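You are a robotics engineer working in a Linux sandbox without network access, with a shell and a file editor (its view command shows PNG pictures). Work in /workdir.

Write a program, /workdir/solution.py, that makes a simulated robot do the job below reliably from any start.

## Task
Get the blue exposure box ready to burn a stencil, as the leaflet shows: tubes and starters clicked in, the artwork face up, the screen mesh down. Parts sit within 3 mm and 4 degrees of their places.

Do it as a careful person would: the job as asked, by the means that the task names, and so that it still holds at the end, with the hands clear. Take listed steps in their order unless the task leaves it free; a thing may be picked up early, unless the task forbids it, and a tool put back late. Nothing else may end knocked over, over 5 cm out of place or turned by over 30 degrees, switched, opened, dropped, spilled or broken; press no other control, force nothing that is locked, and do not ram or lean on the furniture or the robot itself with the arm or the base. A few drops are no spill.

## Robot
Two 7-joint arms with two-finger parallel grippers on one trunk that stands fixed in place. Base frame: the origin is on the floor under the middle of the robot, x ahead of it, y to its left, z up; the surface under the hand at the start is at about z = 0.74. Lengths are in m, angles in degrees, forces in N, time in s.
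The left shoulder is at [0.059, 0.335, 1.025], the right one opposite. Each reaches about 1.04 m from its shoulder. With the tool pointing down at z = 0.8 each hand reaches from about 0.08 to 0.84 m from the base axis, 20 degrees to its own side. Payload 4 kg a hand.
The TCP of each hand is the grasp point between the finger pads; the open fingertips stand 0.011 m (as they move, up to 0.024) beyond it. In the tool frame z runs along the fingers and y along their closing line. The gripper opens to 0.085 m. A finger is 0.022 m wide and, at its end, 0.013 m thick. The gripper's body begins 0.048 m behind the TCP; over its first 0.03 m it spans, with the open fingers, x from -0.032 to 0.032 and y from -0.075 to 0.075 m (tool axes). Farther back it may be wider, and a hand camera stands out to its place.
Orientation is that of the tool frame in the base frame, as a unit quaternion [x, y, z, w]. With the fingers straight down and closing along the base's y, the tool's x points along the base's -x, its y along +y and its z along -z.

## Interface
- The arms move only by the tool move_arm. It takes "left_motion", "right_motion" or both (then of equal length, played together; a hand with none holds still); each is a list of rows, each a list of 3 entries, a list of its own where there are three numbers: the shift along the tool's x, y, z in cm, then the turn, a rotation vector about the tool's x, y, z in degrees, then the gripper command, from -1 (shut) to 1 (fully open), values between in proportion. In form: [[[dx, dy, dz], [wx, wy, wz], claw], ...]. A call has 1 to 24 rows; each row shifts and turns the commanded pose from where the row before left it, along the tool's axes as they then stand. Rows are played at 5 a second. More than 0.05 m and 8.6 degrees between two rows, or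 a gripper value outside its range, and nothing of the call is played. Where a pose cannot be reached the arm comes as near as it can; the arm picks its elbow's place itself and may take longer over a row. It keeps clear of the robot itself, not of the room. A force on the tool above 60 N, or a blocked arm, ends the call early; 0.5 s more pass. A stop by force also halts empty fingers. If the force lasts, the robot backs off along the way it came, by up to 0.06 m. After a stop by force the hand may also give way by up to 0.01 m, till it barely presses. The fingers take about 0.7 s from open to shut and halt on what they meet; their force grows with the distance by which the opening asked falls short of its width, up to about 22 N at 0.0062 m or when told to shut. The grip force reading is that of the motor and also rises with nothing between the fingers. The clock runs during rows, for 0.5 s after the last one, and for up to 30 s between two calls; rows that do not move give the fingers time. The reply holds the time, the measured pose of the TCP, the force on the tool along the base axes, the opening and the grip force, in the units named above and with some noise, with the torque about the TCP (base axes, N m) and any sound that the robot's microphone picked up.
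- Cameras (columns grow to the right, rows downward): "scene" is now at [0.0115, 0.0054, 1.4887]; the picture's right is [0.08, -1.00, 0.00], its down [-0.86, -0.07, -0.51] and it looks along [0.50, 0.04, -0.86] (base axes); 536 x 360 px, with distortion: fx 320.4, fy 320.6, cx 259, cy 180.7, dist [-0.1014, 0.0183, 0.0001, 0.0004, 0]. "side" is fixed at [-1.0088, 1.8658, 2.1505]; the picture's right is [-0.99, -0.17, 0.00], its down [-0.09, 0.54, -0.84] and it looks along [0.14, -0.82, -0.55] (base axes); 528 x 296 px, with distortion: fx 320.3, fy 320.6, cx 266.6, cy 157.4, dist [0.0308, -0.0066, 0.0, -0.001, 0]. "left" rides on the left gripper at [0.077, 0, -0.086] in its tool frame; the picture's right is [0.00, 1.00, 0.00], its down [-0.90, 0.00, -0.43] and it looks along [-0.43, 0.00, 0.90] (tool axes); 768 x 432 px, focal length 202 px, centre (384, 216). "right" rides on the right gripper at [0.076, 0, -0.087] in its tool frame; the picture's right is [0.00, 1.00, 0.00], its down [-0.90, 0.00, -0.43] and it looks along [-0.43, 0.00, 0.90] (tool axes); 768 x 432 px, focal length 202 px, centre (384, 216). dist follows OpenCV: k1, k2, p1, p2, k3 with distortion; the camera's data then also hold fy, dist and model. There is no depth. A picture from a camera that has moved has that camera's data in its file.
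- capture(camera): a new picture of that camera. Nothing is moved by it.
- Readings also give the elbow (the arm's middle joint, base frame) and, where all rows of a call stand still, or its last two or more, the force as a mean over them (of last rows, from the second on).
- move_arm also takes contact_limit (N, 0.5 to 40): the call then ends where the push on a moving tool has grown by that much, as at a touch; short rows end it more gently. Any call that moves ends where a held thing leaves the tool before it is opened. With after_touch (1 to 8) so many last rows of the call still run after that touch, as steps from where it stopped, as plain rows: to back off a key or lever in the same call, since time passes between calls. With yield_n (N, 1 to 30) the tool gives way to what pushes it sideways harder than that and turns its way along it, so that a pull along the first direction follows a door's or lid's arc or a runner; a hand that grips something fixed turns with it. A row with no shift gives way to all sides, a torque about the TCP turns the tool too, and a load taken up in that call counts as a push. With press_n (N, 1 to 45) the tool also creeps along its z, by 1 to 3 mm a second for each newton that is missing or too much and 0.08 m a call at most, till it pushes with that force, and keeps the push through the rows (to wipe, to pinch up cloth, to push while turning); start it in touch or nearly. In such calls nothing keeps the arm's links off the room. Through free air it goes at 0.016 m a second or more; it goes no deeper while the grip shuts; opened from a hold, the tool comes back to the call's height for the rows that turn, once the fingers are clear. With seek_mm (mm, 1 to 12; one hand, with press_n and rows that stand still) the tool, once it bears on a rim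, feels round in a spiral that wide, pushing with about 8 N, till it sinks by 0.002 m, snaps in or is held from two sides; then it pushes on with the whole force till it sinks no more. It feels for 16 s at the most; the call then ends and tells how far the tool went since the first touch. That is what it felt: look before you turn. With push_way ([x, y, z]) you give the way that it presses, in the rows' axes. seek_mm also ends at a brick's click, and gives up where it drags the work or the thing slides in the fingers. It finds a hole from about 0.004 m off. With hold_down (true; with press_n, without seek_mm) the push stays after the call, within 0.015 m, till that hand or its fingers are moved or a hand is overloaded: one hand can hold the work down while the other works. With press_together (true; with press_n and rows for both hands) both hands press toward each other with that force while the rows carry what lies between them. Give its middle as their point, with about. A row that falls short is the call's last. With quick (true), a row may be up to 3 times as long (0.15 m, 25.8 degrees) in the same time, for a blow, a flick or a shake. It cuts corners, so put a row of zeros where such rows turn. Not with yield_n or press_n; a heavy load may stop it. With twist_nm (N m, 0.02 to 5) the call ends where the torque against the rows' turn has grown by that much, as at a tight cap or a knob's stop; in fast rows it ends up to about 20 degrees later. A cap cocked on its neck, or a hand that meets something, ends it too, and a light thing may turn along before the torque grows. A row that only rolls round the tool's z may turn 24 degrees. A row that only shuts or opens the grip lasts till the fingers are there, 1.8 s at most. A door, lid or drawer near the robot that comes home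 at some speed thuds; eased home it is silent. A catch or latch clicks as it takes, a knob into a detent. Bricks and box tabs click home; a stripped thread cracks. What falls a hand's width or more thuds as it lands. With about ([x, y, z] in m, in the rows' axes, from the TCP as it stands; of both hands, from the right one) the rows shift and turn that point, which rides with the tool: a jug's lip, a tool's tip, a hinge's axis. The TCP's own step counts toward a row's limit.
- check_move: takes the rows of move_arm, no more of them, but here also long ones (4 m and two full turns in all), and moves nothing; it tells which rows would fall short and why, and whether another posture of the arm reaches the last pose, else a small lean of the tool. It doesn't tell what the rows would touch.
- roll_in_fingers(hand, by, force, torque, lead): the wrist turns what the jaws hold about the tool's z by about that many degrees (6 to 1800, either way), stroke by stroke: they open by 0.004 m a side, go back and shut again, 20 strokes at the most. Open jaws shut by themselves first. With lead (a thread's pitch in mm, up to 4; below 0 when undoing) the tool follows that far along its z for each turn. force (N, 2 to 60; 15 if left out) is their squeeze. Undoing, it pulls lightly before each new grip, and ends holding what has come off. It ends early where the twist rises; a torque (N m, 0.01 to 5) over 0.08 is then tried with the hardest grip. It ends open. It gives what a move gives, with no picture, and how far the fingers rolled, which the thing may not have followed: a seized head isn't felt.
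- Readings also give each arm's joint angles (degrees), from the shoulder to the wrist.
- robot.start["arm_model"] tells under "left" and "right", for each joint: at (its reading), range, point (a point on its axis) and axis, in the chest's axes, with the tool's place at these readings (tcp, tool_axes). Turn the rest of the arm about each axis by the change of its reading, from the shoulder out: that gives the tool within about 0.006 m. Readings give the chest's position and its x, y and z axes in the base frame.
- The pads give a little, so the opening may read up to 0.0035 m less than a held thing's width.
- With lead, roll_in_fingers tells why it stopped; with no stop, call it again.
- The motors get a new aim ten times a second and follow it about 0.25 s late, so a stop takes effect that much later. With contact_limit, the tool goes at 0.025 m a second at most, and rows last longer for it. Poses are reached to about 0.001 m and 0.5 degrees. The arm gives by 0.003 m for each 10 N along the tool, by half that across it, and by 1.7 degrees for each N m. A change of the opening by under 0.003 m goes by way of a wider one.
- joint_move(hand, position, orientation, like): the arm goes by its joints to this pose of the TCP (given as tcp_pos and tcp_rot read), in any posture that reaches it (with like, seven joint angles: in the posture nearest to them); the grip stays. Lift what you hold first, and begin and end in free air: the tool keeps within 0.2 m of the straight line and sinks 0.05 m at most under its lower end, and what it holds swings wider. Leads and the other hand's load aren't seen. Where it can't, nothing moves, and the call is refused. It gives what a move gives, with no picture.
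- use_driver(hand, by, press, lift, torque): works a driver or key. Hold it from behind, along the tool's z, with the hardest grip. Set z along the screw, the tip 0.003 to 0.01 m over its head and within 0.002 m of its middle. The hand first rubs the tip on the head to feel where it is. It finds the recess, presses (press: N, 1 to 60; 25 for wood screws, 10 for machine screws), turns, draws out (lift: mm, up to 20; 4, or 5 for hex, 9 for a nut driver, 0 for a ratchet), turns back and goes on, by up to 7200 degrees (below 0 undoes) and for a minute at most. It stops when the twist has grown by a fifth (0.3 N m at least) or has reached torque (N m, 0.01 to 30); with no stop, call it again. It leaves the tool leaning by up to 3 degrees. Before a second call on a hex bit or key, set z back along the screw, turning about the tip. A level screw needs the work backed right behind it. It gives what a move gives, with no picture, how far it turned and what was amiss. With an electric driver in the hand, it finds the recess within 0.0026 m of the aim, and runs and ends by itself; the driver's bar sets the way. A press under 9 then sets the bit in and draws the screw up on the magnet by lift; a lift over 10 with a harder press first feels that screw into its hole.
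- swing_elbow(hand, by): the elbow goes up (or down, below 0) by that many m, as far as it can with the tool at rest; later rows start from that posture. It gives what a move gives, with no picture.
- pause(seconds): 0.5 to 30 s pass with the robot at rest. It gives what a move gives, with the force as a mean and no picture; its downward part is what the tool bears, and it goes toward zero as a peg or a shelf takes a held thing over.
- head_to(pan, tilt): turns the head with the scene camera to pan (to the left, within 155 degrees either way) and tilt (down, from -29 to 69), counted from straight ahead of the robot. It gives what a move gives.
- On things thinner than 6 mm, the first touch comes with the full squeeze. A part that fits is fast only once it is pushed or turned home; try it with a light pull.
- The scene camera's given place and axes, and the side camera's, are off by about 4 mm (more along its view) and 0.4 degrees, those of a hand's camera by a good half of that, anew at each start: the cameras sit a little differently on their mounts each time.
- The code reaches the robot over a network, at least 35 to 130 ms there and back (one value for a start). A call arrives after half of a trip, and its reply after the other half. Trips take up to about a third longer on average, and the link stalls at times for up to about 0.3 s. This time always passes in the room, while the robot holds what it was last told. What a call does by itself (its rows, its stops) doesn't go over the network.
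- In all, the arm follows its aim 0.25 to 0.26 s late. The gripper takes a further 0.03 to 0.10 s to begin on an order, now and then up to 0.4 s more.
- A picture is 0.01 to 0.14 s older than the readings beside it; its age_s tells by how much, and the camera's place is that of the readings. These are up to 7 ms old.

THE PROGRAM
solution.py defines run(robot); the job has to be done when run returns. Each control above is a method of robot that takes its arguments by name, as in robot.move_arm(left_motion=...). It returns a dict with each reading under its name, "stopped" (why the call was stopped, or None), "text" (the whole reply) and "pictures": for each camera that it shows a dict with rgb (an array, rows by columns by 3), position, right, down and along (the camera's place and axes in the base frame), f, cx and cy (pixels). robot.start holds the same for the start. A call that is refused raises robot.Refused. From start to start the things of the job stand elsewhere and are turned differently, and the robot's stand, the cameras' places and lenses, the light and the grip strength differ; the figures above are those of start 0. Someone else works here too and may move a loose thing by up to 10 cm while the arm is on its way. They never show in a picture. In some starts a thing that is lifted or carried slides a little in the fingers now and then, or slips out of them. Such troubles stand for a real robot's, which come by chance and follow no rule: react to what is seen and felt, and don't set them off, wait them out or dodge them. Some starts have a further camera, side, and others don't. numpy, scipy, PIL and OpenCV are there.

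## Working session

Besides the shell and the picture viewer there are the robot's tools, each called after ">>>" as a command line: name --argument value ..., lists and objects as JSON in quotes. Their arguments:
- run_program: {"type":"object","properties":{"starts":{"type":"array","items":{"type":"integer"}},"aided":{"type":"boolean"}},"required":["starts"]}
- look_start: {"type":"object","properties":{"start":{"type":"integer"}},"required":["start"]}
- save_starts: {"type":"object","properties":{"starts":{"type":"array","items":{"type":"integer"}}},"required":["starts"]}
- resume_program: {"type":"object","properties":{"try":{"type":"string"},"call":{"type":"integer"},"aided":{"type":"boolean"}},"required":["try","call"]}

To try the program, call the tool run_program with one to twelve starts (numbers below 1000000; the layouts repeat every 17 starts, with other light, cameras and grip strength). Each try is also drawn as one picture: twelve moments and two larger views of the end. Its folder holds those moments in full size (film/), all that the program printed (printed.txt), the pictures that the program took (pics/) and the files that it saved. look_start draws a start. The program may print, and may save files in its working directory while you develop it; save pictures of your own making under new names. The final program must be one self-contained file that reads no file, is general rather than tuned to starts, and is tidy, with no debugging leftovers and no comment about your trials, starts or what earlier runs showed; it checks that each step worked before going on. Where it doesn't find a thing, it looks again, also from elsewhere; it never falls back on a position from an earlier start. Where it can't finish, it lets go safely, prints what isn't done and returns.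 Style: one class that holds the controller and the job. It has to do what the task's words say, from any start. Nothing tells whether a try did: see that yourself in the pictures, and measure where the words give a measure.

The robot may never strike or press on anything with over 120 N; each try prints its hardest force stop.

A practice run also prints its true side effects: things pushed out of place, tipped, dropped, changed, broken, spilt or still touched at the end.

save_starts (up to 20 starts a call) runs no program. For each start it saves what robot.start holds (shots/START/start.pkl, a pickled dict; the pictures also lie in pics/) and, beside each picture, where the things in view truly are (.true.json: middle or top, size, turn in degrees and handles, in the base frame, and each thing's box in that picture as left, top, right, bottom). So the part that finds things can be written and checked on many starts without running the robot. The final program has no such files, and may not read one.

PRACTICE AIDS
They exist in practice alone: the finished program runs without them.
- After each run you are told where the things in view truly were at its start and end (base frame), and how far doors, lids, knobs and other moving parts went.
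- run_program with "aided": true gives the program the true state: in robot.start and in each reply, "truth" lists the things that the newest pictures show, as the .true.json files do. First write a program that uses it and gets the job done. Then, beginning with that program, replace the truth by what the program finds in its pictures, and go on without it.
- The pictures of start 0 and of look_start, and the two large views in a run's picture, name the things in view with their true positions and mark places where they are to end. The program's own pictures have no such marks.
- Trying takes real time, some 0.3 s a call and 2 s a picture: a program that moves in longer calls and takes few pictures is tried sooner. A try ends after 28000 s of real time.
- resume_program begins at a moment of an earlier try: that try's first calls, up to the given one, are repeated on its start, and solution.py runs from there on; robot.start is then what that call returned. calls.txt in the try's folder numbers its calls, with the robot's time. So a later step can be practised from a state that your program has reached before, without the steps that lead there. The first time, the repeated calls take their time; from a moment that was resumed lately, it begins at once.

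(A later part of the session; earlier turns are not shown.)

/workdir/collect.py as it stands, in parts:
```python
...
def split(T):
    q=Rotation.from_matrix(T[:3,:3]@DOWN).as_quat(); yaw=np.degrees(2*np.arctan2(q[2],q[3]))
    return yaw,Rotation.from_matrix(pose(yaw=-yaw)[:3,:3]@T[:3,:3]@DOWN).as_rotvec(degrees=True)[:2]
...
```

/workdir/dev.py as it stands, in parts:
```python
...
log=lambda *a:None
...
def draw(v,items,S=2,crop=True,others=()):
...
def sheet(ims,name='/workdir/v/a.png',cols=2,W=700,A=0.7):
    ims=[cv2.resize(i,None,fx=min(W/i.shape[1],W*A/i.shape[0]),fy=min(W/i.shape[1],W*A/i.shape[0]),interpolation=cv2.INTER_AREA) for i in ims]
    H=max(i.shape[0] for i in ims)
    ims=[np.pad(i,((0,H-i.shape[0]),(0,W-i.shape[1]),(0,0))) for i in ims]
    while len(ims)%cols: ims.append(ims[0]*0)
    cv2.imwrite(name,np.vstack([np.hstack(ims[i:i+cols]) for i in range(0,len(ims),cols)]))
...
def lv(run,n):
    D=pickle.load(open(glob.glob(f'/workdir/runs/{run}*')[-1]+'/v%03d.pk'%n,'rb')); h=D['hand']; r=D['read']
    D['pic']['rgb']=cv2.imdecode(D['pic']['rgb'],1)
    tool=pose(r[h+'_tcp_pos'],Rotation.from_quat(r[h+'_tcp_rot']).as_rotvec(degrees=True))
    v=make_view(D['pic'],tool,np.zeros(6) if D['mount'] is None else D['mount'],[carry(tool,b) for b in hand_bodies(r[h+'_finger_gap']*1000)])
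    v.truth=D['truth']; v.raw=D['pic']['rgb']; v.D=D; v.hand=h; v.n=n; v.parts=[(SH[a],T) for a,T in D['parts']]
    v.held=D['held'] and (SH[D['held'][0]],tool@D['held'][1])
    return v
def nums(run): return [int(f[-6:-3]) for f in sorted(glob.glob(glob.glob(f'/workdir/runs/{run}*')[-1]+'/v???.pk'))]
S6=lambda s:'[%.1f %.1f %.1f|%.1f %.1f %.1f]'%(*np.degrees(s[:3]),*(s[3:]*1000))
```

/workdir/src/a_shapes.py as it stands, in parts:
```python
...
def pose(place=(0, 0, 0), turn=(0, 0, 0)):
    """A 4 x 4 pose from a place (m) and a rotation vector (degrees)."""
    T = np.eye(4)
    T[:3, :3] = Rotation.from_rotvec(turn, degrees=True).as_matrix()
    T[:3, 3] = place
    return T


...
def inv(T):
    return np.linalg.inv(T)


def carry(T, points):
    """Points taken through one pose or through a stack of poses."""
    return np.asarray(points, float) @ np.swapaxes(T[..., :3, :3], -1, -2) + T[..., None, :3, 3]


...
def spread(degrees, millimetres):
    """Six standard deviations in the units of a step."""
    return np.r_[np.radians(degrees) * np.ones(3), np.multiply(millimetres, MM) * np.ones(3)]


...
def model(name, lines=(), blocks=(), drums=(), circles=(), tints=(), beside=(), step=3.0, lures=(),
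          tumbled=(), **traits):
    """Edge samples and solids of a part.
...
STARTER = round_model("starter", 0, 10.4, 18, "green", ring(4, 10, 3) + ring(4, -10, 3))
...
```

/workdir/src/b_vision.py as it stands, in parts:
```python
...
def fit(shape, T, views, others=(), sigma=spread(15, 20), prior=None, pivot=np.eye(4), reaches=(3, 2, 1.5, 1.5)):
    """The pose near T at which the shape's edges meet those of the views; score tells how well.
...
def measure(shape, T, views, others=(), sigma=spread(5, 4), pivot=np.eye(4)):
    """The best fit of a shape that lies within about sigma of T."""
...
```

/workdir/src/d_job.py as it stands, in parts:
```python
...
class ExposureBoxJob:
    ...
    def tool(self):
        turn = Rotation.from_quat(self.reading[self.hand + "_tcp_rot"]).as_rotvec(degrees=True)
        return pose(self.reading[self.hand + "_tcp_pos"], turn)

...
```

```bash
cd /workdir && cat devtail.py build.py dev.py par.sh; awk '/plan starter/{f=1} f' runs/013_start34/log.txt | cut -c1-200 | head -90
```

```text
# ---- DEV
import pickle, time, traceback
np.set_printoptions(precision=2, suppress=True, linewidth=200)
_F = open('log.txt', 'w'); _T0 = time.time(); _S = SimpleNamespace(n=0, calls=0, truth={}, pic=None, clock=0)
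def log(*a): print('%3d' % _S.calls, *a, file=_F, flush=True)
def S6(s): return '[%.1f %.1f %.1f|%.1f %.1f %.1f]' % (*np.degrees(s[:3]), *(s[3:] * 1000))
NAMES = {'box': 'exposure box', 'deck': 'window deck', 'artwork': 'artwork plate', 'screen': 'coated screen', 'pad': 'pressure pad', 'tube': 'lamp tube', 'starter': 'lamp starter', 'weight': 'ring weight'}
MID = {'box': 31, 'deck': 15.5, 'artwork': 3, 'screen': 10, 'pad': 27.5, 'tube': 0, 'starter': 0, 'weight': 0}
def ERR(shape, T):
    ts = _S.truth.get(NAMES[shape.name])
    if not ts: return ''
    c = carry(T, [[0, 0, MID[shape.name] * MM]])[0]
    t = min(ts, key=lambda t: np.linalg.norm(c - t['centre']))
    return 'e(%.1f %.1f %.1f)' % tuple((c - t['centre']) * 1000)
def keep(job, view):
    ok, png = cv2.imencode('.png', _S.pic['rgb'])
    pickle.dump(dict(pic={**_S.pic, 'rgb': png}, hand=job.hand, read={k: v for k, v in job.reading.items() if k not in ('pictures', 'truth')}, truth=_S.last_truth,
                     mount=job.mounts.get(job.hand), parts=[(p.shape.name, p.T) for p in job.stack + job.loose], nstack=len(job.stack),
                     held=job.held and (job.held.part.shape.name, job.held.T, job.held.prior)), open('v%03d.pk' % _S.calls, 'wb'))
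class Proxy:
    def __init__(s, r): s.r = r; s.start = r.start; s.Refused = r.Refused
    def __getattr__(s, name):
        def call(**k):
            _S.calls += 1
            r = getattr(s.r, name)(**k)
            if name == 'capture':
                _S.pic = r['pictures'][k['camera']]; _S.last_truth = r.get('truth')
                for t in r.get('truth') or []:
                    if 'size' in t:
                        old = [o for o in _S.truth.get(t['name'], []) if np.linalg.norm(np.subtract(o['centre'], t['centre'])) > 0.015]
                        _S.truth[t['name']] = (old + [t])[-4:]
            else:
                _S.clock = r.get('clock')
                notes = [l[:110] for l in r['text'].split('\n') if any(w in l for w in ('heard', 'reach', 'leant', 'stopped', 'went'))]
                if notes and name != 'swing_elbow':
                    h = 'left' if 'left_motion' in k else 'right'
                    log('    >', {a: b for a, b in k.items() if 'motion' not in a and a != 'push_way'}, ' / '.join(notes), 'F', r[h + '_contact_force'], *(['J', np.round(r[h + '_joint angles']).astype(int)] if 'reach' in r['text'] or 'leant' in r['text'] else []))
            return r
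        return call
def run(robot):
    job = ExposureBoxJob(Proxy(robot))
    try: DEVMAIN(job)
    except Exception: log(traceback.format_exc()); print('CRASH')
    log('END real %.0f s, sim %s' % (time.time() - _T0, _S.clock))
def DEVMAIN(job): job.run()
import glob,sys
S=''.join(open(f).read() for f in sorted(glob.glob('/workdir/src/*.py')))
if sys.argv[1]=='final': S=''.join(l for l in S.splitlines(True) if '#DEV' not in l)
else: S+=open('/workdir/devtail.py').read()+''.join(open(f).read() for f in sys.argv[2:])
open('/workdir/solution.py','w').write(S); compile(S,'solution.py','exec'); print(len(S.splitlines()),'lines')
import glob,pickle,sys,time,os,re
SRC=''.join(open(f).read() for f in sorted(glob.glob('/workdir/src/*.py')))
exec(compile(SRC,'/workdir/all.py','exec')); open('/workdir/all.py','w').write(SRC)
log=lambda *a:None
np.set_printoptions(precision=2,suppress=True,linewidth=200)
NAMES={'box':'exposure box','deck':'window deck','artwork':'artwork plate','screen':'coated screen','pad':'pressure pad','tube':'lamp tube','starter':'lamp starter','weight':'ring weight'}
MID={'box':31,'deck':15.5,'artwork':3,'screen':10,'pad':27.5,'tube':0,'starter':0,'weight':0}
def loadv(f,mount=None):
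    D=pickle.load(open(f,'rb')); h=D['hand']; r=D['read']
    tool=pose(r[h+'_tcp_pos'],Rotation.from_quat(r[h+'_tcp_rot']).as_rotvec(degrees=True))
    v=make_view(D['pic'],tool,np.zeros(6) if mount is None else mount[h],[carry(tool,b) for b in hand_bodies(r[h+'_finger_gap']*1000)])
    v.hand=h; v.truth=D['truth']; v.name=os.path.basename(f)[:-4]; v.raw=D['pic']['rgb']; v.D=D
    return v
def truths(views):
    out={}
    for v in views:
        for t in v.truth or []:
            if 'size' in t: out[t['name'],tuple(t['centre'])]=t
    return list(out.values())
def err(shape,T,tr):
    c=carry(T,[[0,0,MID[shape.name]*MM]])[0]
    ts=[t for t in tr if t['name']==NAMES[shape.name]]
    if not ts: return np.full(3,999.),0,None
    t=min(ts,key=lambda t:np.linalg.norm(c-t['centre']))
    if shape.name=='tube': a=wrap(2*(heading(T[:3,2])-t['yaw']))/2
    elif shape.round: a=min(angle(T[:3,2],UP),angle(T[:3,2],-UP))-t['tilt']
    elif shape.name=='box': a=wrap(heading(T[:3,0])-t['yaw'])
    else: a=wrap(2*(heading(T[:3,0])-t['yaw']))/2
    return (c-t['centre'])*1000,a,t
def draw(v,items,S=2,crop=True,others=()):
    im=cv2.resize(v.raw[:,:,::-1],None,fx=S,fy=S,interpolation=cv2.INTER_CUBIC); U=[]
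    im[cv2.resize(v.free,None,fx=S,fy=S)<0.5]+=np.array([40,0,0],np.uint8)
    for sh,T in items:
        P,n=visible(v,sh,T,others)
        if not len(P): continue
        m=match(v,T,P,n,1.5); uv=pixel(v,carry(T,P)); U.append(uv)
        for p,o,s in zip(uv,m.off,m.sure):
            cv2.circle(im,tuple(((p+0.5)*S-0.5).round().astype(int)),0 if S<3 else 1,(0,255,0) if s>0.5 and abs(o)<0.8 else (0,0,255),-1)
    if crop and U:
        uv=np.vstack(U); lo=np.maximum((uv.min(0)-20)*S,0).astype(int); hi=((uv.max(0)+20)*S).astype(int); im=im[lo[1]:hi[1],lo[0]:hi[0]]
    return im
def sheet(ims,name='/workdir/v/a.png',cols=2,W=700,A=0.7):
    ims=[cv2.resize(i,None,fx=min(W/i.shape[1],W*A/i.shape[0]),fy=min(W/i.shape[1],W*A/i.shape[0]),interpolation=cv2.INTER_AREA) for i in ims]
    H=max(i.shape[0] for i in ims)
    ims=[np.pad(i,((0,H-i.shape[0]),(0,W-i.shape[1]),(0,0))) for i in ims]
    while len(ims)%cols: ims.append(ims[0]*0)
    cv2.imwrite(name,np.vstack([np.hstack(ims[i:i+cols]) for i in range(0,len(ims),cols)]))
def rundir(s): return [d for d in sorted(glob.glob(f'/workdir/runs/*_start{s}')) if glob.glob(d+'/*survey*')][0]
SH={s.name:s for s in (BOX,DECK,SCREEN,PAD,ARTWORK,TUBE,STARTER,WEIGHT)}
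def allv(s):
    m=pickle.load(open(rundir(s)+'/mount.pk','rb'))
    return [loadv(f,m) for f in sorted(glob.glob(rundir(s)+'/*.pkl'))]
def tpose(sh,t):
    if sh is TUBE: return pose(t['centre'],[0,0,t['yaw']])@pose(turn=(0,90,0))
    return pose(np.array(t['centre'])-[0,0,MID[sh.name]*MM],[0,0,t['yaw']])
def lv(run,n):
    D=pickle.load(open(glob.glob(f'/workdir/runs/{run}*')[-1]+'/v%03d.pk'%n,'rb')); h=D['hand']; r=D['read']
    D['pic']['rgb']=cv2.imdecode(D['pic']['rgb'],1)
    tool=pose(r[h+'_tcp_pos'],Rotation.from_quat(r[h+'_tcp_rot']).as_rotvec(degrees=True))
    v=make_view(D['pic'],tool,np.zeros(6) if D['mount'] is None else D['mount'],[carry(tool,b) for b in hand_bodies(r[h+'_finger_gap']*1000)])
    v.truth=D['truth']; v.raw=D['pic']['rgb']; v.D=D; v.hand=h; v.n=n; v.parts=[(SH[a],T) for a,T in D['parts']]
    v.held=D['held'] and (SH[D['held'][0]],tool@D['held'][1])
    return v
def nums(run): return [int(f[-6:-3]) for f in sorted(glob.glob(glob.glob(f'/workdir/runs/{run}*')[-1]+'/v???.pk'))]
S6=lambda s:'[%.1f %.1f %.1f|%.1f %.1f %.1f]'%(*np.degrees(s[:3]),*(s[3:]*1000))
export OMP_NUM_THREADS=1 OPENBLAS_NUM_THREADS=1; (python "$@" 17 18 19 20 21 22 23 24 > o1.txt 2>&1 & python "$@" 25 26 27 28 29 30 31 32 33 > o2.txt 2>&1; wait); cat o1.txt o2.txt
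132 plan starter right 0.7 [0.   0.   0.02] gc 0.0 tilt 3 roll -98
137  confirm starter 0.74 225 [1.8 -2.8 -11.9|-0.3 -0.5 -2.8] e(-0.2 -1.2 -1.2)
137 plan starter right 0.7 [0.   0.   0.02] gc 0.0 tilt 1 roll 70
140  confirm starter 0.75 338 [-0.4 -0.2 -3.6|-0.1 -0.1 0.6] e(-0.3 -1.3 -0.6)
144  at grip False [0.1 0.3 0.0|0.2 -0.6 -0.4]
145  gap 20.8
149   held 0.50 [-0.6 0.0 -0.0|-0.6 0.9 -0.0] | 0.86 [-0.6 3.5 -0.1|-6.3 1.2 7.5] 35
151   held 0.75 [0.5 0.1 -0.0|-0.1 -0.2 -0.0] | 0.76 [1.2 0.6 -0.3|-0.5 0.2 0.1] 49
151  confirm box 0.82 1833 [0.2 0.2 0.1|0.1 0.5 -0.1] e(-0.1 -1.5 0.3)
154   held 0.82 [-0.0 0.2 -0.0|-0.4 0.4 -0.0] | 0.81 [-0.2 1.1 -0.3|-0.8 0.2 -0.1] 47
154  confirm box 0.80 2382 [-0.1 -0.1 -0.0|0.0 0.1 0.1] e(-0.2 -1.5 0.4)
158  hover [0.0 0.2 -0.1|-0.8 -0.1 -0.7] tilt 3 roll -43
159     > {'contact_limit': 4} stopped in row 8 (right hand): the force on the tool changed by as much as was asked; the commanded pose now l F [0.6, -0.8, 1.2]
159  down True False h -0.6 [0.2 0.1 -0.1|-0.2 -1.0 0.6]
160  press False h -0.9
161   held 0.47 [-0.2 0.1 -0.0|0.1 0.3 0.0] | 0.59 [-0.1 -1.0 -0.0|-2.7 0.0 3.8] 25
161  in seat 5.4 mm 0.9 deg h -4.5
164   held 0.41 [0.2 -0.0 0.0|-0.3 -0.2 -0.0] | 0.78 [1.4 1.5 -0.4|1.7 0.3 -3.2] 49
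166   held 0.71 [-0.1 0.1 -0.0|0.4 0.3 0.0] | 0.71 [-0.0 0.0 -0.4|0.6 0.3 -0.3] 51
166  confirm box 0.79 1784 [0.0 0.3 0.0|0.2 -0.1 0.0] e(-0.1 -1.1 0.4)
169   held 0.76 [-0.2 0.1 0.0|-0.4 -0.1 -0.0] | 0.73 [-1.0 0.7 0.7|-0.6 -0.5 -0.3] 46
169  confirm box 0.78 2335 [0.0 -0.2 0.0|0.1 0.1 -0.1] e(-0.2 -1.2 0.3)
173  hover [0.1 0.1 0.1|-0.0 0.7 0.4] tilt 4 roll -43
174     > {'contact_limit': 4} stopped in row 9 (right hand): the force on the tool changed by as much as was asked; the commanded pose now l F [0.7, 0.6, 1.0]
174  down True False h -1.2 [-0.3 0.3 0.1|-0.1 -0.5 1.2]
175  press False h -1.5
176   held 0.48 [-0.3 0.0 -0.0|0.1 0.4 0.0] | 0.52 [-0.8 -1.5 -0.0|-1.8 0.1 2.8] 26
176  in seat 2.0 mm 0.5 deg h -1.6
179   held 0.78 [0.0 -0.0 -0.0|0.2 0.3 0.0] | 0.77 [0.0 0.1 -0.4|-0.4 0.2 0.6] 51
181   held 0.71 [-0.1 0.0 -0.0|0.3 0.3 0.0] | 0.73 [-0.6 1.2 0.1|-1.0 -0.1 0.9] 51
181  confirm box 0.81 1827 [0.0 0.1 0.0|-0.2 -0.0 -0.1] e(-0.2 -1.4 0.2)
184   held 0.66 [-0.5 0.1 -0.0|-0.2 0.4 -0.0] | 0.67 [-1.4 0.5 0.2|0.2 -0.1 -1.0] 51
184  confirm box 0.79 2370 [-0.0 -0.1 0.0|-0.1 0.0 0.1] e(-0.2 -1.5 0.3)
188  hover [0.1 -0.1 0.0|0.5 0.3 0.6] tilt 4 roll -43
189  down False False h -1.4 [-0.3 0.1 -0.4|0.7 -1.4 1.3]
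190  press False h -1.5
191   held 0.44 [-0.3 0.0 -0.0|0.4 0.3 0.0] | 0.47 [-0.7 -1.5 0.0|-1.6 0.1 3.0] 27
191  in seat 2.9 mm 0.2 deg h -1.6
194   held 0.86 [-0.1 -0.0 -0.0|0.2 0.2 0.0] | 0.84 [-0.2 -0.5 -0.2|0.8 0.2 -0.3] 44
196   held 0.78 [-0.4 0.0 -0.0|0.3 0.5 -0.0] | 0.72 [1.9 -0.4 -0.9|1.1 0.7 -0.9] 45
196  confirm box 0.80 1921 [0.0 -0.0 -0.0|0.2 -0.1 0.1] e(-0.1 -1.2 0.4)
199   held 0.67 [-0.3 0.1 0.0|0.0 0.1 -0.0] | 0.66 [-1.2 0.4 0.6|0.3 -0.4 -0.8] 49
199  confirm box 0.78 2469 [-0.0 -0.1 0.0|-0.0 0.1 0.0] e(-0.2 -1.3 0.4)
203  hover [0.3 0.1 -0.4|0.3 -0.9 -0.1] tilt 4 roll -43
204     > {'contact_limit': 4} stopped in row 9 (right hand): the force on the tool changed by as much as was asked; the commanded pose now l F [0.9, 0.7, 1.4]
204  down True False h -1.1 [-0.1 0.1 0.2|0.1 0.5 1.1]
205  press False h -1.6
206   held 0.49 [-0.1 0.0 -0.0|0.2 0.1 0.0] | 0.60 [-0.6 -2.2 0.2|-2.2 -0.0 3.8] 26
206  in seat 5.9 mm 2.2 deg h -4.9
207 SETBACK the starter didn't go into its seat
240 stack box 0.70 e(-0.8 -0.6 -1.5)
240 found deck 0.75 [0.65 0.48 0.76] e(-0.8 0.3 1.0)
240 found screen 0.83 [ 0.66 -0.21  0.76] e(0.2 -0.5 0.1)
240 found pad 0.69 [0.7  0.04 0.74] e(0.8 -0.5 -0.6)
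240 found artwork 0.82 [0.46 0.41 0.76] e(-0.8 0.4 0.9)
240 found weight 0.79 [0.69 0.19 0.75] e(-0.4 0.1 0.4)
240 found weight 0.61 [0.45 0.03 0.8 ] e(-240.6 -154.7 53.2)
240 found starter 0.82 [ 0.48 -0.36  0.76] e(-0.7 -2.9 -2.0)
240 found starter 0.72 [ 0.47 -0.43  0.76] e(1.5 0.5 0.8)
240 plan starter right 0.7 [0.   0.   0.02] gc 0.0 tilt 1 roll -35
245  confirm starter 0.68 225 [1.8 0.2 10.7|0.5 1.9 1.4] e(-0.2 -1.0 -0.6)
245 plan starter right 0.7 [0.   0.   0.02] gc 0.0 tilt 1 roll -77
247  confirm starter 0.63 338 [0.8 -0.0 1.5|0.1 0.2 -0.6] e(-0.1 -0.8 -1.2)
251  at grip False [-0.2 -0.0 0.2|0.3 0.8 -0.2]
252  gap 20.9
255   held 0.39 [-0.1 -0.1 -0.0|-1.5 0.5 -0.0] | 0.79 [-0.1 7.2 -0.2|-10.0 1.4 7.2] 35
257   held 0.71 [-0.1 0.0 -0.0|0.6 0.1 0.0] | 0.74 [-0.4 0.0 -0.1|0.4 0.1 0.3] 50
257  confirm box 0.81 1905 [-0.2 0.3 -0.1|-1.2 -0.8 1.9] e(-0.1 -1.6 0.4)
260   held 0.73 [-0.4 -0.1 0.0|0.2 0.2 0.0] | 0.82 [-0.4 -1.4 -0.3|0.9 0.2 0.0] 50
260  confirm box 0.79 2420 [-0.0 -0.2 0.0|0.0 0.1 -0.1] e(-0.2 -1.6 0.3)
263  hover [0.0 -0.2 -0.1|0.0 -0.2 -0.4] tilt 7 roll -43
264     > {'contact_limit': 4} stopped in row 9 (right hand): the force on the tool changed by as much as was asked; the commanded pose now l F [0.2, -1.0, 0.5]
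264  down True False h -0.4 [0.1 0.4 -0.1|-0.2 -0.4 0.3]
265  press False h -0.8
266   held 0.53 [-0.0 -0.1 -0.0|0.7 0.0 0.0] | 0.44 [-0.4 -4.0 0.1|-1.2 -0.0 3.8] 26
266  in seat 1.9 mm 0.9 deg h -0.9
269   held 0.73 [0.3 -0.1 -0.0|0.3 -0.1 0.0] | 0.78 [0.6 0.3 -0.2|-0.9 0.0 1.6] 49
271   held 0.78 [0.1 -0.0 -0.0|0.5 -0.0 0.0] | 0.77 [0.7 -0.5 -0.2|0.9 0.1 -0.3] 46
271  confirm box 0.80 1884 [0.0 0.1 0.0|-0.0 -0.3 -0.0] e(0.1 -1.6 0.3)
274   held 0.61 [-0.3 -0.1 0.0|0.2 0.2 -0.0] | 0.71 [-0.5 -2.3 0.1|0.9 -0.0 -0.1] 41
274  confirm box 0.77 2391 [-0.1 -0.2 0.0|0.0 0.0 0.1] e(0.1 -1.7 0.4)
278  hover [0.0 0.0 -0.1|0.5 0.0 -0.0] tilt 7 roll -43
279  down False False h -0.3 [0.0 0.2 -0.0|-0.1 0.2 0.3]
280  press False h -1.1
281   held 0.53 [-0.0 -0.1 -0.0|0.6 0.2 0.0] | 0.43 [0.1 -3.6 -0.3|-0.9 0.2 3.2] 24
281  in seat 1.9 mm 0.7 deg h -1.2
284   held 0.76 [0.3 -0.0 -0.0|0.5 -0.1 0.1] | 0.79 [0.7 0.2 -0.2|-0.5 0.0 1.4] 48
286   held 0.76 [0.0 -0.0 -0.0|0.6 0.0 0.0] | 0.74 [0.5 -0.5 -0.2|1.1 0.1 -0.3] 44
286  confirm box 0.80 1895 [0.1 0.2 -0.0|0.1 -0.0 0.0] e(0.1 -1.5 0.4)
289   held 0.84 [-0.5 -0.2 0.0|0.1 0.2 0.0] | 0.89 [-0.6 -1.3 -0.1|0.7 0.1 -0.0] 49
```

```bash
cd /workdir && for s in 35 36 37 38 39; do echo == $s; awk '/plan starter/{f=1} f' runs/013_start$s/log.txt | grep -v "confirm box" | cut -c1-130 | head -16; done; awk '/plan starter/{f=1} f' runs/013_start39/log.txt | cut -c1-150 | sed -n 12,60p
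```

```text
== 35
116 plan starter right 1.8 [0.   0.   0.02] gc 0.0 tilt 1 roll -97
120  confirm starter 0.60 225 [2.7 1.4 -9.7|0.4 0.4 1.0] e(0.4 -0.4 0.8)
120 plan starter right 1.8 [0.   0.   0.02] gc 0.0 tilt 2 roll -99
122  confirm starter 0.57 336 [0.4 -0.5 0.0|0.1 0.2 -1.0] e(0.4 -0.2 -0.3)
126  at grip False [-0.1 0.0 0.1|-0.3 2.2 0.9]
128  gap 20.9
132   held 0.42 [-0.2 -0.1 -0.0|-1.3 0.3 -0.0] | 0.84 [0.5 6.2 -0.1|-9.3 0.5 8.5] 34
134   held 0.82 [-0.3 0.1 -0.1|0.4 0.5 0.0] | 0.80 [-0.4 0.5 -0.7|-0.4 0.4 0.8] 42
137   held 0.38 [-0.3 0.2 -0.1|1.6 0.5 0.0] | 0.74 [-1.0 -1.2 -0.2|1.4 0.2 2.7] 47
141  hover [-0.2 0.1 0.1|0.0 1.0 0.8] tilt 5 roll 18
142  down False False h -1.9 [0.1 -0.2 0.2|1.4 -0.2 1.9]
143  press False h -2.5
144   held 0.66 [0.0 0.1 -0.0|0.4 0.1 0.0] | 0.69 [0.2 -1.1 0.1|-2.0 -0.1 3.3] 23
144  in seat 3.7 mm 0.0 deg h -2.5
147   held 0.77 [0.4 0.1 -0.0|0.5 -0.2 0.0] | 0.82 [0.8 1.5 -0.2|-1.1 0.1 1.0] 48
149   held 0.75 [0.4 0.2 -0.0|0.3 -0.2 -0.0] | 0.79 [1.0 1.1 -0.5|0.3 0.3 -0.7] 48
== 36
116 plan starter left 0.7 [0.   0.   0.02] gc 0.0 tilt 3 roll 42
120  confirm starter 0.81 226 [3.2 0.3 0.5|0.1 -0.7 3.7] e(0.0 0.2 -1.0)
120 plan starter left 0.7 [0.   0.   0.02] gc 0.0 tilt 1 roll -39
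122  confirm starter 0.81 338 [0.4 -0.2 0.1|0.1 0.1 -0.2] e(0.1 0.3 -1.2)
126  at grip False [-0.3 -0.1 -0.2|-0.5 0.4 -0.0]
127  gap 21.0
130   held 0.49 [-0.1 -0.1 0.0|-0.4 0.0 0.0] | 0.85 [0.2 5.7 -0.1|-8.0 -0.4 7.0] 36
132   held 0.82 [0.1 0.1 -0.0|0.1 -0.0 -0.0] | 0.84 [-0.6 0.8 0.1|0.5 -0.1 -0.8] 39
135   held 0.78 [-0.1 -0.0 0.0|-0.0 0.1 0.0] | 0.79 [-0.4 0.0 0.4|-0.7 -0.3 0.9] 39
139  hover [0.2 -0.3 -0.4|0.7 -0.5 0.4] tilt 6 roll 51
140     > {'contact_limit': 4} stopped in row 9 (left hand): the force on the tool changed by as much as was asked; the commanded 
140  down True False h 0.0 [-0.3 0.0 0.1|-0.2 -0.2 -0.0]
141  press False h -0.6
142   held 0.73 [-0.0 0.1 0.0|0.2 0.0 0.0] | 0.77 [0.0 -1.0 0.2|-1.8 -0.1 2.7] 21
142  in seat 1.0 mm 0.5 deg h -0.6
145   held 0.78 [-0.0 0.1 0.0|0.3 -0.2 -0.0] | 0.86 [-0.5 0.9 0.6|0.9 -0.4 -1.1] 39
== 37
125 plan starter left 0.7 [0.   0.   0.02] gc 0.0 tilt 2 roll 44
129  confirm starter 0.73 225 [-1.9 1.9 -1.5|-0.1 -0.5 -5.2] e(-0.3 0.0 -0.1)
129 plan starter left 0.7 [0.   0.   0.02] gc 0.0 tilt 1 roll 42
131  confirm starter 0.72 338 [0.5 0.3 1.1|0.0 -0.2 -1.6] e(-0.3 -0.2 -1.6)
134  at grip False [0.2 -0.0 0.0|0.4 -0.3 -0.8]
135  gap 20.8
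138   held 0.58 [-0.1 -0.1 0.0|-1.1 -0.0 -0.0] | 0.90 [0.8 5.4 -0.0|-8.1 0.3 7.3] 34
140   held 0.81 [-0.1 -0.1 -0.0|-0.4 0.2 0.0] | 0.81 [-0.1 -0.2 -0.3|-0.5 0.2 0.2] 39
143   held 0.82 [-0.1 -0.1 -0.0|-0.4 0.1 -0.0] | 0.83 [-0.8 -0.7 0.1|0.2 -0.0 -0.3] 39
147  hover [-0.1 0.3 0.4|0.3 -0.6 0.1] tilt 5 roll 52
148     > {'contact_limit': 4} stopped in row 9 (left hand): the force on the tool changed by as much as was asked; the commanded 
148  down True False h -1.0 [-0.0 -0.2 -0.2|-1.0 0.0 1.1]
149  press False h -1.1
150   held 0.62 [-0.1 -0.1 -0.1|0.0 0.5 -0.0] | 0.66 [-0.2 -3.0 -0.6|-1.4 0.4 2.9] 22
150  in seat 1.6 mm 0.1 deg h -1.2
153   held 0.76 [-0.2 -0.1 -0.0|-0.1 0.2 -0.0] | 0.74 [-0.5 -0.9 -0.2|1.2 0.2 -1.4] 38
== 38
164 plan starter right 0.7 [0.   0.   0.02] gc 0.0 tilt 0 roll 72
168  confirm starter 0.70 227 [-2.7 0.7 1.3|0.4 0.9 2.5] e(0.1 -1.6 -0.2)
168 plan starter right 0.7 [0.   0.   0.02] gc 0.0 tilt 2 roll -100
171  confirm starter 0.64 339 [0.5 -0.2 0.0|-0.2 -0.2 -0.7] e(-0.0 -1.8 -0.9)
175  at grip False [-0.1 -0.1 -0.2|-1.3 0.9 -0.3]
176  gap 20.8
179   held 0.27 [-0.0 -0.0 0.0|-0.9 0.3 -0.0] | 0.70 [-0.1 -4.4 0.1|-1.1 0.5 0.9] 38
181   held 0.66 [-0.0 -0.1 -0.0|0.5 0.3 0.1] | 0.74 [-0.4 8.0 0.0|-8.8 0.4 8.3] 35
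184   held 0.53 [-0.3 -0.1 -0.0|0.3 0.6 0.1] | 0.55 [-0.8 1.5 -0.1|-2.3 0.1 2.8] 40
188  hover [-0.0 -0.6 0.0|0.1 -0.2 -0.8] tilt 4 roll -77
189     > {'contact_limit': 4} stopped in row 7 (right hand): the force on the tool changed by as much as was asked; the commanded
189  down True False h 4.0 [-0.3 -0.1 0.1|0.3 -0.5 -4.0]
190  press False h 3.6
191   held 0.39 [-0.2 0.1 -0.0|0.7 0.5 -0.0] | 0.57 [-1.1 7.4 -0.0|-6.0 0.7 5.2] 28
191  in seat 3.9 mm 7.8 deg h -1.9
194   held 0.57 [0.2 0.0 -0.0|-0.6 0.1 0.0] | 0.71 [1.2 0.2 -0.2|-2.7 0.1 2.7] 49
== 39
143 plan starter right 3.3 [-0.01  0.    0.02] gc 0.6 tilt 14 roll 38
147  confirm starter 0.69 225 [-2.8 2.2 14.2|0.8 0.4 -1.8] e(1.2 -0.3 -0.7)
147 plan starter right 3.3 [-0.01  0.    0.02] gc 0.6 tilt 14 roll -52
149  confirm starter 0.67 340 [-0.1 -1.9 -0.3|-0.2 -0.0 -1.0] e(1.0 -0.5 -1.7)
153  at grip False [0.4 0.2 0.0|-0.1 -0.4 0.4]
154  gap 21.0
157   held 0.61 [0.0 -0.1 0.0|-1.6 -0.2 -0.0] | 0.87 [-0.3 2.2 0.2|-4.6 -0.1 2.5] 40
159   held 0.94 [0.2 -0.2 -0.1|-0.2 -0.1 0.1] | 0.97 [0.5 -0.5 -0.2|-0.8 0.0 1.0] 42
162   held 0.67 [-0.0 -0.1 -0.0|-0.5 0.2 0.0] | 0.71 [1.5 -0.6 -0.7|-1.1 0.1 0.8] 42
166  hover [-0.1 -0.0 0.1|0.7 -0.6 0.4] tilt 17 roll -83
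167     > {'contact_limit': 4} stopped in row 8 (right hand): the force on the tool changed by as much as was asked; the commanded
167  down True False h 4.0 [0.3 -0.3 -0.1|-0.7 1.1 -3.9]
168  press False h 3.7
169   held 0.73 [0.0 -0.0 -0.0|-0.4 0.0 -0.0] | 0.74 [0.3 -1.4 -0.2|-3.0 0.1 3.4] 23
169  in seat 3.8 mm 0.5 deg h 3.7
172   held 0.93 [0.1 -0.0 0.0|-0.3 -0.2 -0.0] | 0.93 [0.9 -0.0 -0.2|-0.3 -0.0 -0.1] 43
166  hover [-0.1 -0.0 0.1|0.7 -0.6 0.4] tilt 17 roll -83
167     > {'contact_limit': 4} stopped in row 8 (right hand): the force on the tool changed by as much as was asked; the commanded pose now l F [-0.1,
167  down True False h 4.0 [0.3 -0.3 -0.1|-0.7 1.1 -3.9]
168  press False h 3.7
169   held 0.73 [0.0 -0.0 -0.0|-0.4 0.0 -0.0] | 0.74 [0.3 -1.4 -0.2|-3.0 0.1 3.4] 23
169  in seat 3.8 mm 0.5 deg h 3.7
172   held 0.93 [0.1 -0.0 0.0|-0.3 -0.2 -0.0] | 0.93 [0.9 -0.0 -0.2|-0.3 -0.0 -0.1] 43
174   held 0.87 [0.0 0.0 -0.0|-0.3 0.1 -0.0] | 0.89 [0.3 0.2 -0.3|-0.5 0.2 0.2] 42
174  confirm box 0.81 2161 [0.0 0.1 -0.0|-0.2 -0.0 0.0] e(0.6 0.2 0.4)
177   held 0.69 [0.0 -0.2 -0.0|-0.8 0.0 0.0] | 0.71 [-0.3 -0.6 0.0|-1.4 0.0 0.8] 39
177  confirm box 0.81 2934 [0.0 -0.0 0.0|-0.0 -0.0 0.1] e(0.6 0.2 0.5)
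181  hover [0.2 0.1 -0.1|-0.2 -0.2 -0.1] tilt 17 roll -83
182     > {'contact_limit': 4} stopped in row 7 (right hand): the force on the tool changed by as much as was asked; the commanded pose now l F [-0.4,
182  down True False h 3.9 [0.2 0.1 -0.1|-1.3 -0.5 -3.7]
183     > {'press_n': 9, 'seek_mm': 2.5} the right tool went since the first touch: [-0.0035, 0.0016, -0.0084] / heard: snap / stopped in row 5 (right
183  seek h -4.7 [-0.7 -0.2 -0.6|-2.2 -0.1 5.6]
184   held 0.74 [0.0 0.0 -0.0|-0.6 0.0 -0.0] | 0.76 [0.4 -1.9 -0.5|-5.2 0.2 5.9] 22
184  in seat 5.9 mm 0.5 deg h -4.8
191  confirm box 0.83 1649 [0.1 -0.1 0.0|-0.0 0.3 -0.2] e(0.8 0.2 0.3)
191  confirm starter 0.58 176 [-5.0 2.3 0.2|1.4 -3.8 2.0] e(0.9 -0.2 -1.2)
191 CHECK starter 2.5 mm 5.7 deg  101.0|0.6 0.2 -2.4] True
191 plan starter left 1.7 [0.   0.   0.03] gc 1.0 tilt 6 roll 21
194 joint_move [ -3.   6.   6. 100.  -1.  74.  72.]
199  confirm starter 0.58 176 [2.4 4.0 -13.8|-1.1 0.4 0.3] e(-0.2 -0.5 -0.9)
199 plan starter left 2.0 [0.   0.   0.03] gc 1.0 tilt 7 roll 14
201  confirm starter 0.50 258 [1.2 0.0 -0.3|-2.5 1.6 -4.2] e(-3.4 -0.3 -4.9)
201 SETBACK the starter isn't where it was
204 END real 738 s, sim 405.5
```

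```bash
cd /workdir && cat > q1.py <<'E'
from dev import *
ims=[]
for n in (140,149,151,154,161,176):
    v=lv('013_start34',n)
    if v.held: it=[v.held]
    else: it=[min((p for p in v.parts if p[0] is STARTER),key=lambda p:np.linalg.norm(p[1][:3,3]-v.tool[:3,3]))]
    im=draw(v,it,S=6)
    ims.append(im)
    print(n,[ (t['name'],t['centre'],t.get('size'),t.get('tilt')) for t in v.truth if 'starter' in t['name']], it[0][1][:3,3].round(4).tolist())
sheet(ims,cols=3,W=500,A=1)
E
python q1.py
```

```text
140 [('lamp starter', [0.467, -0.432, 0.758], [0.021, 0.021, 0.036], 0), ('lamp starter', [0.473, -0.368, 0.758], [0.021, 0.021, 0.036], 0)] [0.4728, -0.3692, 0.7568]
149 [('lamp starter', [0.467, -0.432, 0.758], [0.021, 0.021, 0.036], 0), ('lamp starter', [0.517, 0.01, 0.847], [0.021, 0.021, 0.036], 0)] [0.5112, 0.0095, 0.8385]
151 [('lamp starter', [0.467, -0.432, 0.758], [0.021, 0.021, 0.036], 0), ('lamp starter', [0.464, 0.067, 0.884], [0.021, 0.021, 0.036], 0)] [0.4581, 0.0664, 0.8761]
154 [('lamp starter', [0.467, -0.432, 0.758], [0.021, 0.021, 0.036], 0), ('lamp starter', [0.523, 0.012, 0.797], [0.021, 0.021, 0.036], 4)] [0.5161, 0.0111, 0.7891]
161 [('lamp starter', [0.467, -0.432, 0.758], [0.021, 0.021, 0.036], 0), ('lamp starter', [0.524, 0.015, 0.781], [0.021, 0.021, 0.036], 4)] [0.5141, 0.0143, 0.7698]
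176 [('lamp starter', [0.467, -0.432, 0.758], [0.021, 0.021, 0.036], 0), ('lamp starter', [0.525, 0.014, 0.781], [0.021, 0.021, 0.036], 4)] [0.5175, 0.0134, 0.7727]
```

View /workdir/v/a.png

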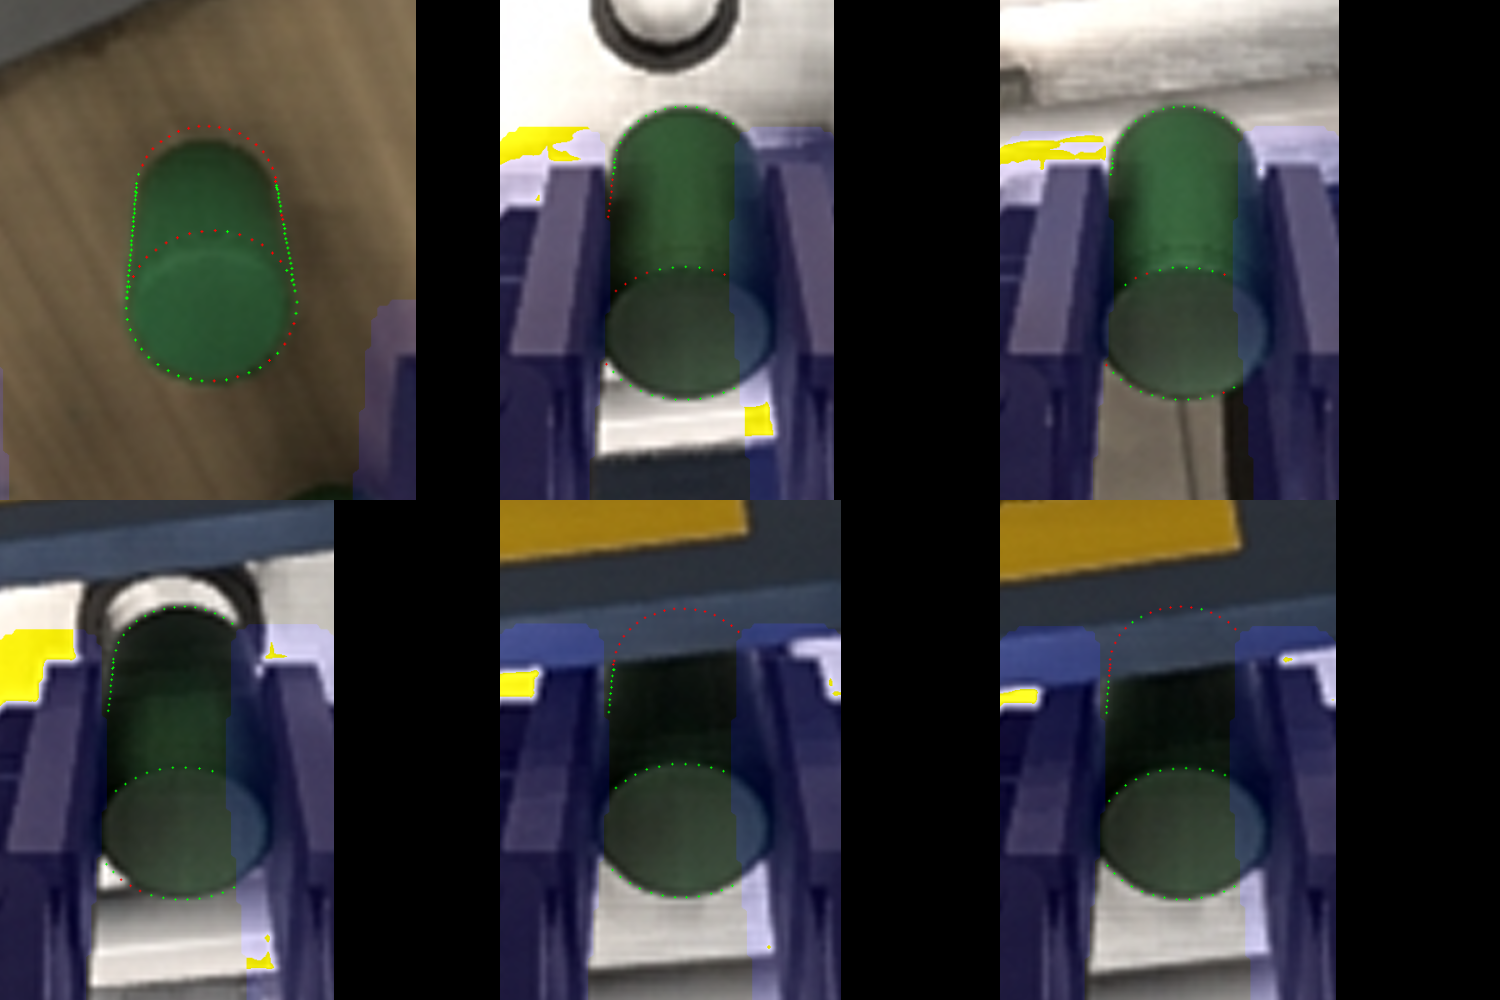

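```bash
cd /workdir && cat > q1.py <<'E'
from dev import *
ims=[]
for run,n in (('013_start34',137),('013_start34',140),('013_start34',149),('013_start36',122),('013_start36',132),('013_start39',159)):
    v=lv(run,n)
    t=min((t for t in v.truth if 'starter' in t['name']),key=lambda t:np.linalg.norm(t['centre']-v.tool[:3,3]))
    if v.held: T=v.held[1].copy(); T[:3,3]=t['centre']; T[:3,:3]=np.eye(3)
    else: T=pose(t['centre'])
    print(n,t, S6(v.D['mount']), v.f, carry(inv(v.tool),[t['centre']])*1000, np.linalg.norm(v.T[:3,3]-t['centre']))
    v.free[:]=1
    im=draw(v,[(STARTER,T)],S=8)
    ims.append(im)
sheet(ims,cols=3,W=500,A=1.2)
E
python q1.py
```

```text
137 {'name': 'lamp starter', 'centre': [0.473, -0.368, 0.758], 'size': [0.021, 0.021, 0.036], 'yaw': 23.0, 'tilt': 0, 'foot_top_z': [0.74, 0.776]} [-0.0 0.3 0.2|-1.3 2.4 -1.3] 201.7 [[ 56.72 -52.71  93.33]] 0.18952713582656966
140 {'name': 'lamp starter', 'centre': [0.473, -0.368, 0.758], 'size': [0.021, 0.021, 0.036], 'yaw': 23.0, 'tilt': 0, 'foot_top_z': [0.74, 0.776]} [-0.0 0.3 0.2|-1.3 2.4 -1.3] 201.7 [[ 1.88  2.98 61.11]] 0.1655940727543606
149 {'name': 'lamp starter', 'centre': [0.517, 0.01, 0.847], 'size': [0.021, 0.021, 0.036], 'yaw': -44.0, 'tilt': 0, 'foot_top_z': [0.829, 0.865]} [-0.0 0.3 0.2|-1.3 2.4 -1.3] 201.7 [[ 0.38  0.33 19.4 ]] 0.13097893392232293
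122 {'name': 'lamp starter', 'centre': [0.412, 0.061, 0.758], 'size': [0.021, 0.021, 0.036], 'yaw': 80.0, 'tilt': 0, 'foot_top_z': [0.74, 0.776]} [-0.1 0.3 -0.0|1.5 1.7 2.6] 201.7 [[ 0.31 -1.   63.9 ]] 0.16549717901251979
132 {'name': 'lamp starter', 'centre': [0.535, 0.079, 0.883], 'size': [0.021, 0.021, 0.036], 'yaw': -177.0, 'tilt': 1, 'foot_top_z': [0.865, 0.901]} [-0.1 0.3 -0.0|1.5 1.7 2.6] 201.7 [[ 0.94  0.74 18.9 ]] 0.12666024901420736
159 {'name': 'lamp starter', 'centre': [0.393, 0.073, 0.883], 'size': [0.021, 0.021, 0.036], 'yaw': 18.0, 'tilt': 2, 'foot_top_z': [0.864, 0.901]} [-0.1 0.3 -0.3|-2.6 2.1 -2.8] 201.7 [[ 0.1   0.09 20.01]] 0.1339180534917443
```

View /workdir/v/a.png

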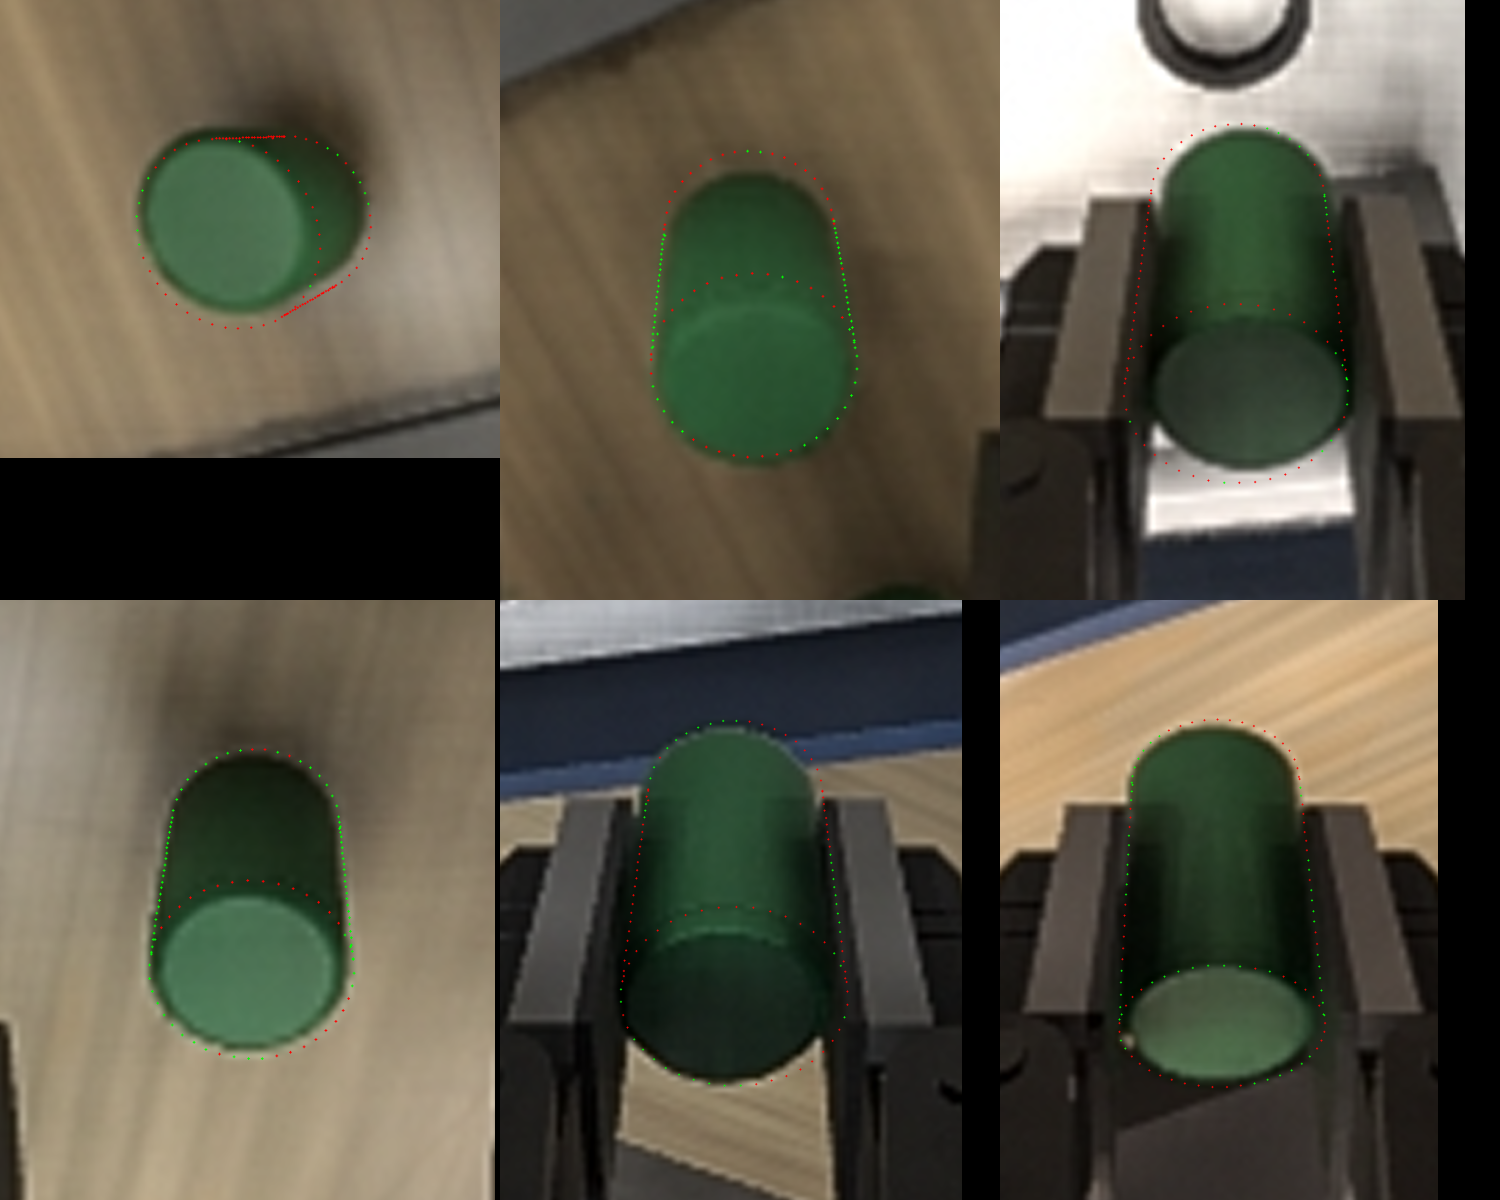

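```bash
cd /workdir && cat > q2.py <<'E'
from dev import *
groups=[]
for s in range(34,40):
    run=f'013_start{s}'
    L=open(glob.glob(f'runs/{run}')[0]+'/log.txt').read().splitlines()
    n0=[int(l.split()[0]) for l in L if 'plan starter' in l][0]
    ns=[n for n in nums(run) if n>n0][:8]
    vs=[lv(run,n) for n in ns]
    free=[v for v in vs if not v.held][:3]; held=[v for v in vs if v.held][:3]
    t=min((t for t in free[-1].truth if 'starter' in t['name']),key=lambda t:np.linalg.norm(t['centre']-free[-1].tool[:3,3]))
    groups.append((free,pose(t['centre']),held))
def mk(R,rf,c,h=18):
    return model('starter',drums=[(0,0,0,R,-h+c,h-c),(0,0,0,rf,-h,h)],tints=[],step=1.5)
for R,rf,c in [(10.4,10.39,0.01)]+list(product((10.2,10.5),(8.8,9.2,9.5),(0.8,1.2,1.6))):
    sh=mk(R,rf,c); out=[];hs=[]
    for free,T,held in groups:
        f=fit(sh,T,free,(),spread(0.3,3)); f=fit(sh,f.T,free,(),spread(0.3,3))
        out.append([f.score,*((f.T-T)[:3,3]*1000)])
        for v in held:
            t=min((t for t in v.truth if 'starter' in t['name']),key=lambda t:np.linalg.norm(t['centre']-v.tool[:3,3]))
            if t['tilt']>1: continue
            T=pose(t['centre']); g=measure(sh,T,[v],(),spread(0.5,5)); g=fit(sh,g.T,[v],(),spread(0.5,15))
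            hs.append([g.score,*(v.tool[:3,:3].T@(g.T-T)[:3,3]*1000)])
    print(R,rf,c,np.mean(out,0),'held',np.mean(hs,0),np.std(hs,0))
E
python q2.py
```

```text
10.4 10.39 0.01 [ 0.69  0.19 -0.49  0.13] held [ 0.7  -3.36  0.33  4.62] [0.04 0.92 0.83 1.26]
10.2 8.8 0.8 [ 0.73  0.18 -0.59  0.5 ] held [ 0.67 -0.65  0.35  0.22] [0.03 0.6  0.73 1.  ]
10.2 8.8 1.2 [ 0.74  0.19 -0.59  0.62] held [ 0.73 -0.29  0.37 -0.16] [0.03 0.62 0.76 0.89]
10.2 8.8 1.6 [ 0.74  0.2  -0.57  0.74] held [ 0.74  0.35  0.4  -1.  ] [0.03 0.65 0.75 0.86]
10.2 9.2 0.8 [ 0.73  0.19 -0.56  0.69] held [ 0.69 -1.24  0.34  1.28] [0.05 0.52 0.81 0.62]
10.2 9.2 1.2 [ 0.73  0.19 -0.56  0.73] held [ 0.7  -0.39  0.39  0.17] [0.06 0.9  0.79 1.15]
10.2 9.2 1.6 [ 0.74  0.2  -0.55  0.78] held [ 0.67  0.32  0.39 -0.6 ] [0.05 0.7  0.76 1.03]
10.2 9.5 0.8 [ 0.72  0.19 -0.56  0.67] held [ 0.67 -0.93  0.39  1.04] [0.04 0.63 0.81 1.08]
10.2 9.5 1.2 [ 0.73  0.19 -0.58  0.71] held [ 0.69 -0.33  0.4   0.36] [0.05 0.68 0.8  1.13]
10.2 9.5 1.6 [ 0.73  0.2  -0.58  0.78] held [ 0.68 -0.08  0.38  0.13] [0.06 0.57 0.8  0.88]
10.5 8.8 0.8 [ 0.7   0.15 -0.56 -0.24] held [ 0.6  -1.32  0.32  0.96] [0.03 1.07 0.76 1.24]
10.5 8.8 1.2 [ 0.71  0.15 -0.58  0.02] held [ 0.68 -0.9   0.37  0.49] [0.03 0.66 0.74 1.02]
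10.5 8.8 1.6 [ 0.71  0.15 -0.58  0.27] held [ 0.72 -0.41  0.39 -0.09] [0.03 0.63 0.77 0.93]
10.5 9.2 0.8 [ 0.69  0.18 -0.52  0.46] held [ 0.69 -2.25  0.36  2.42] [0.05 0.65 0.79 0.81]
10.5 9.2 1.2 [ 0.7   0.16 -0.54  0.44] held [ 0.7  -1.94  0.37  1.99] [0.05 0.86 0.8  0.78]
10.5 9.2 1.6 [ 0.71  0.15 -0.55  0.46] held [ 0.69 -0.61  0.39  0.37] [0.05 0.83 0.81 1.09]
10.5 9.5 0.8 [ 0.67  0.15 -0.55  0.67] held [ 0.67 -1.99  0.38  2.34] [0.05 0.73 0.81 1.18]
10.5 9.5 1.2 [ 0.69  0.13 -0.58  0.27] held [ 0.69 -1.76  0.4   1.91] [0.05 1.11 0.84 1.27]
10.5 9.5 1.6 [ 0.7   0.12 -0.56  0.37] held [ 0.68 -0.78  0.42  0.88] [0.06 0.63 0.83 0.96]
```

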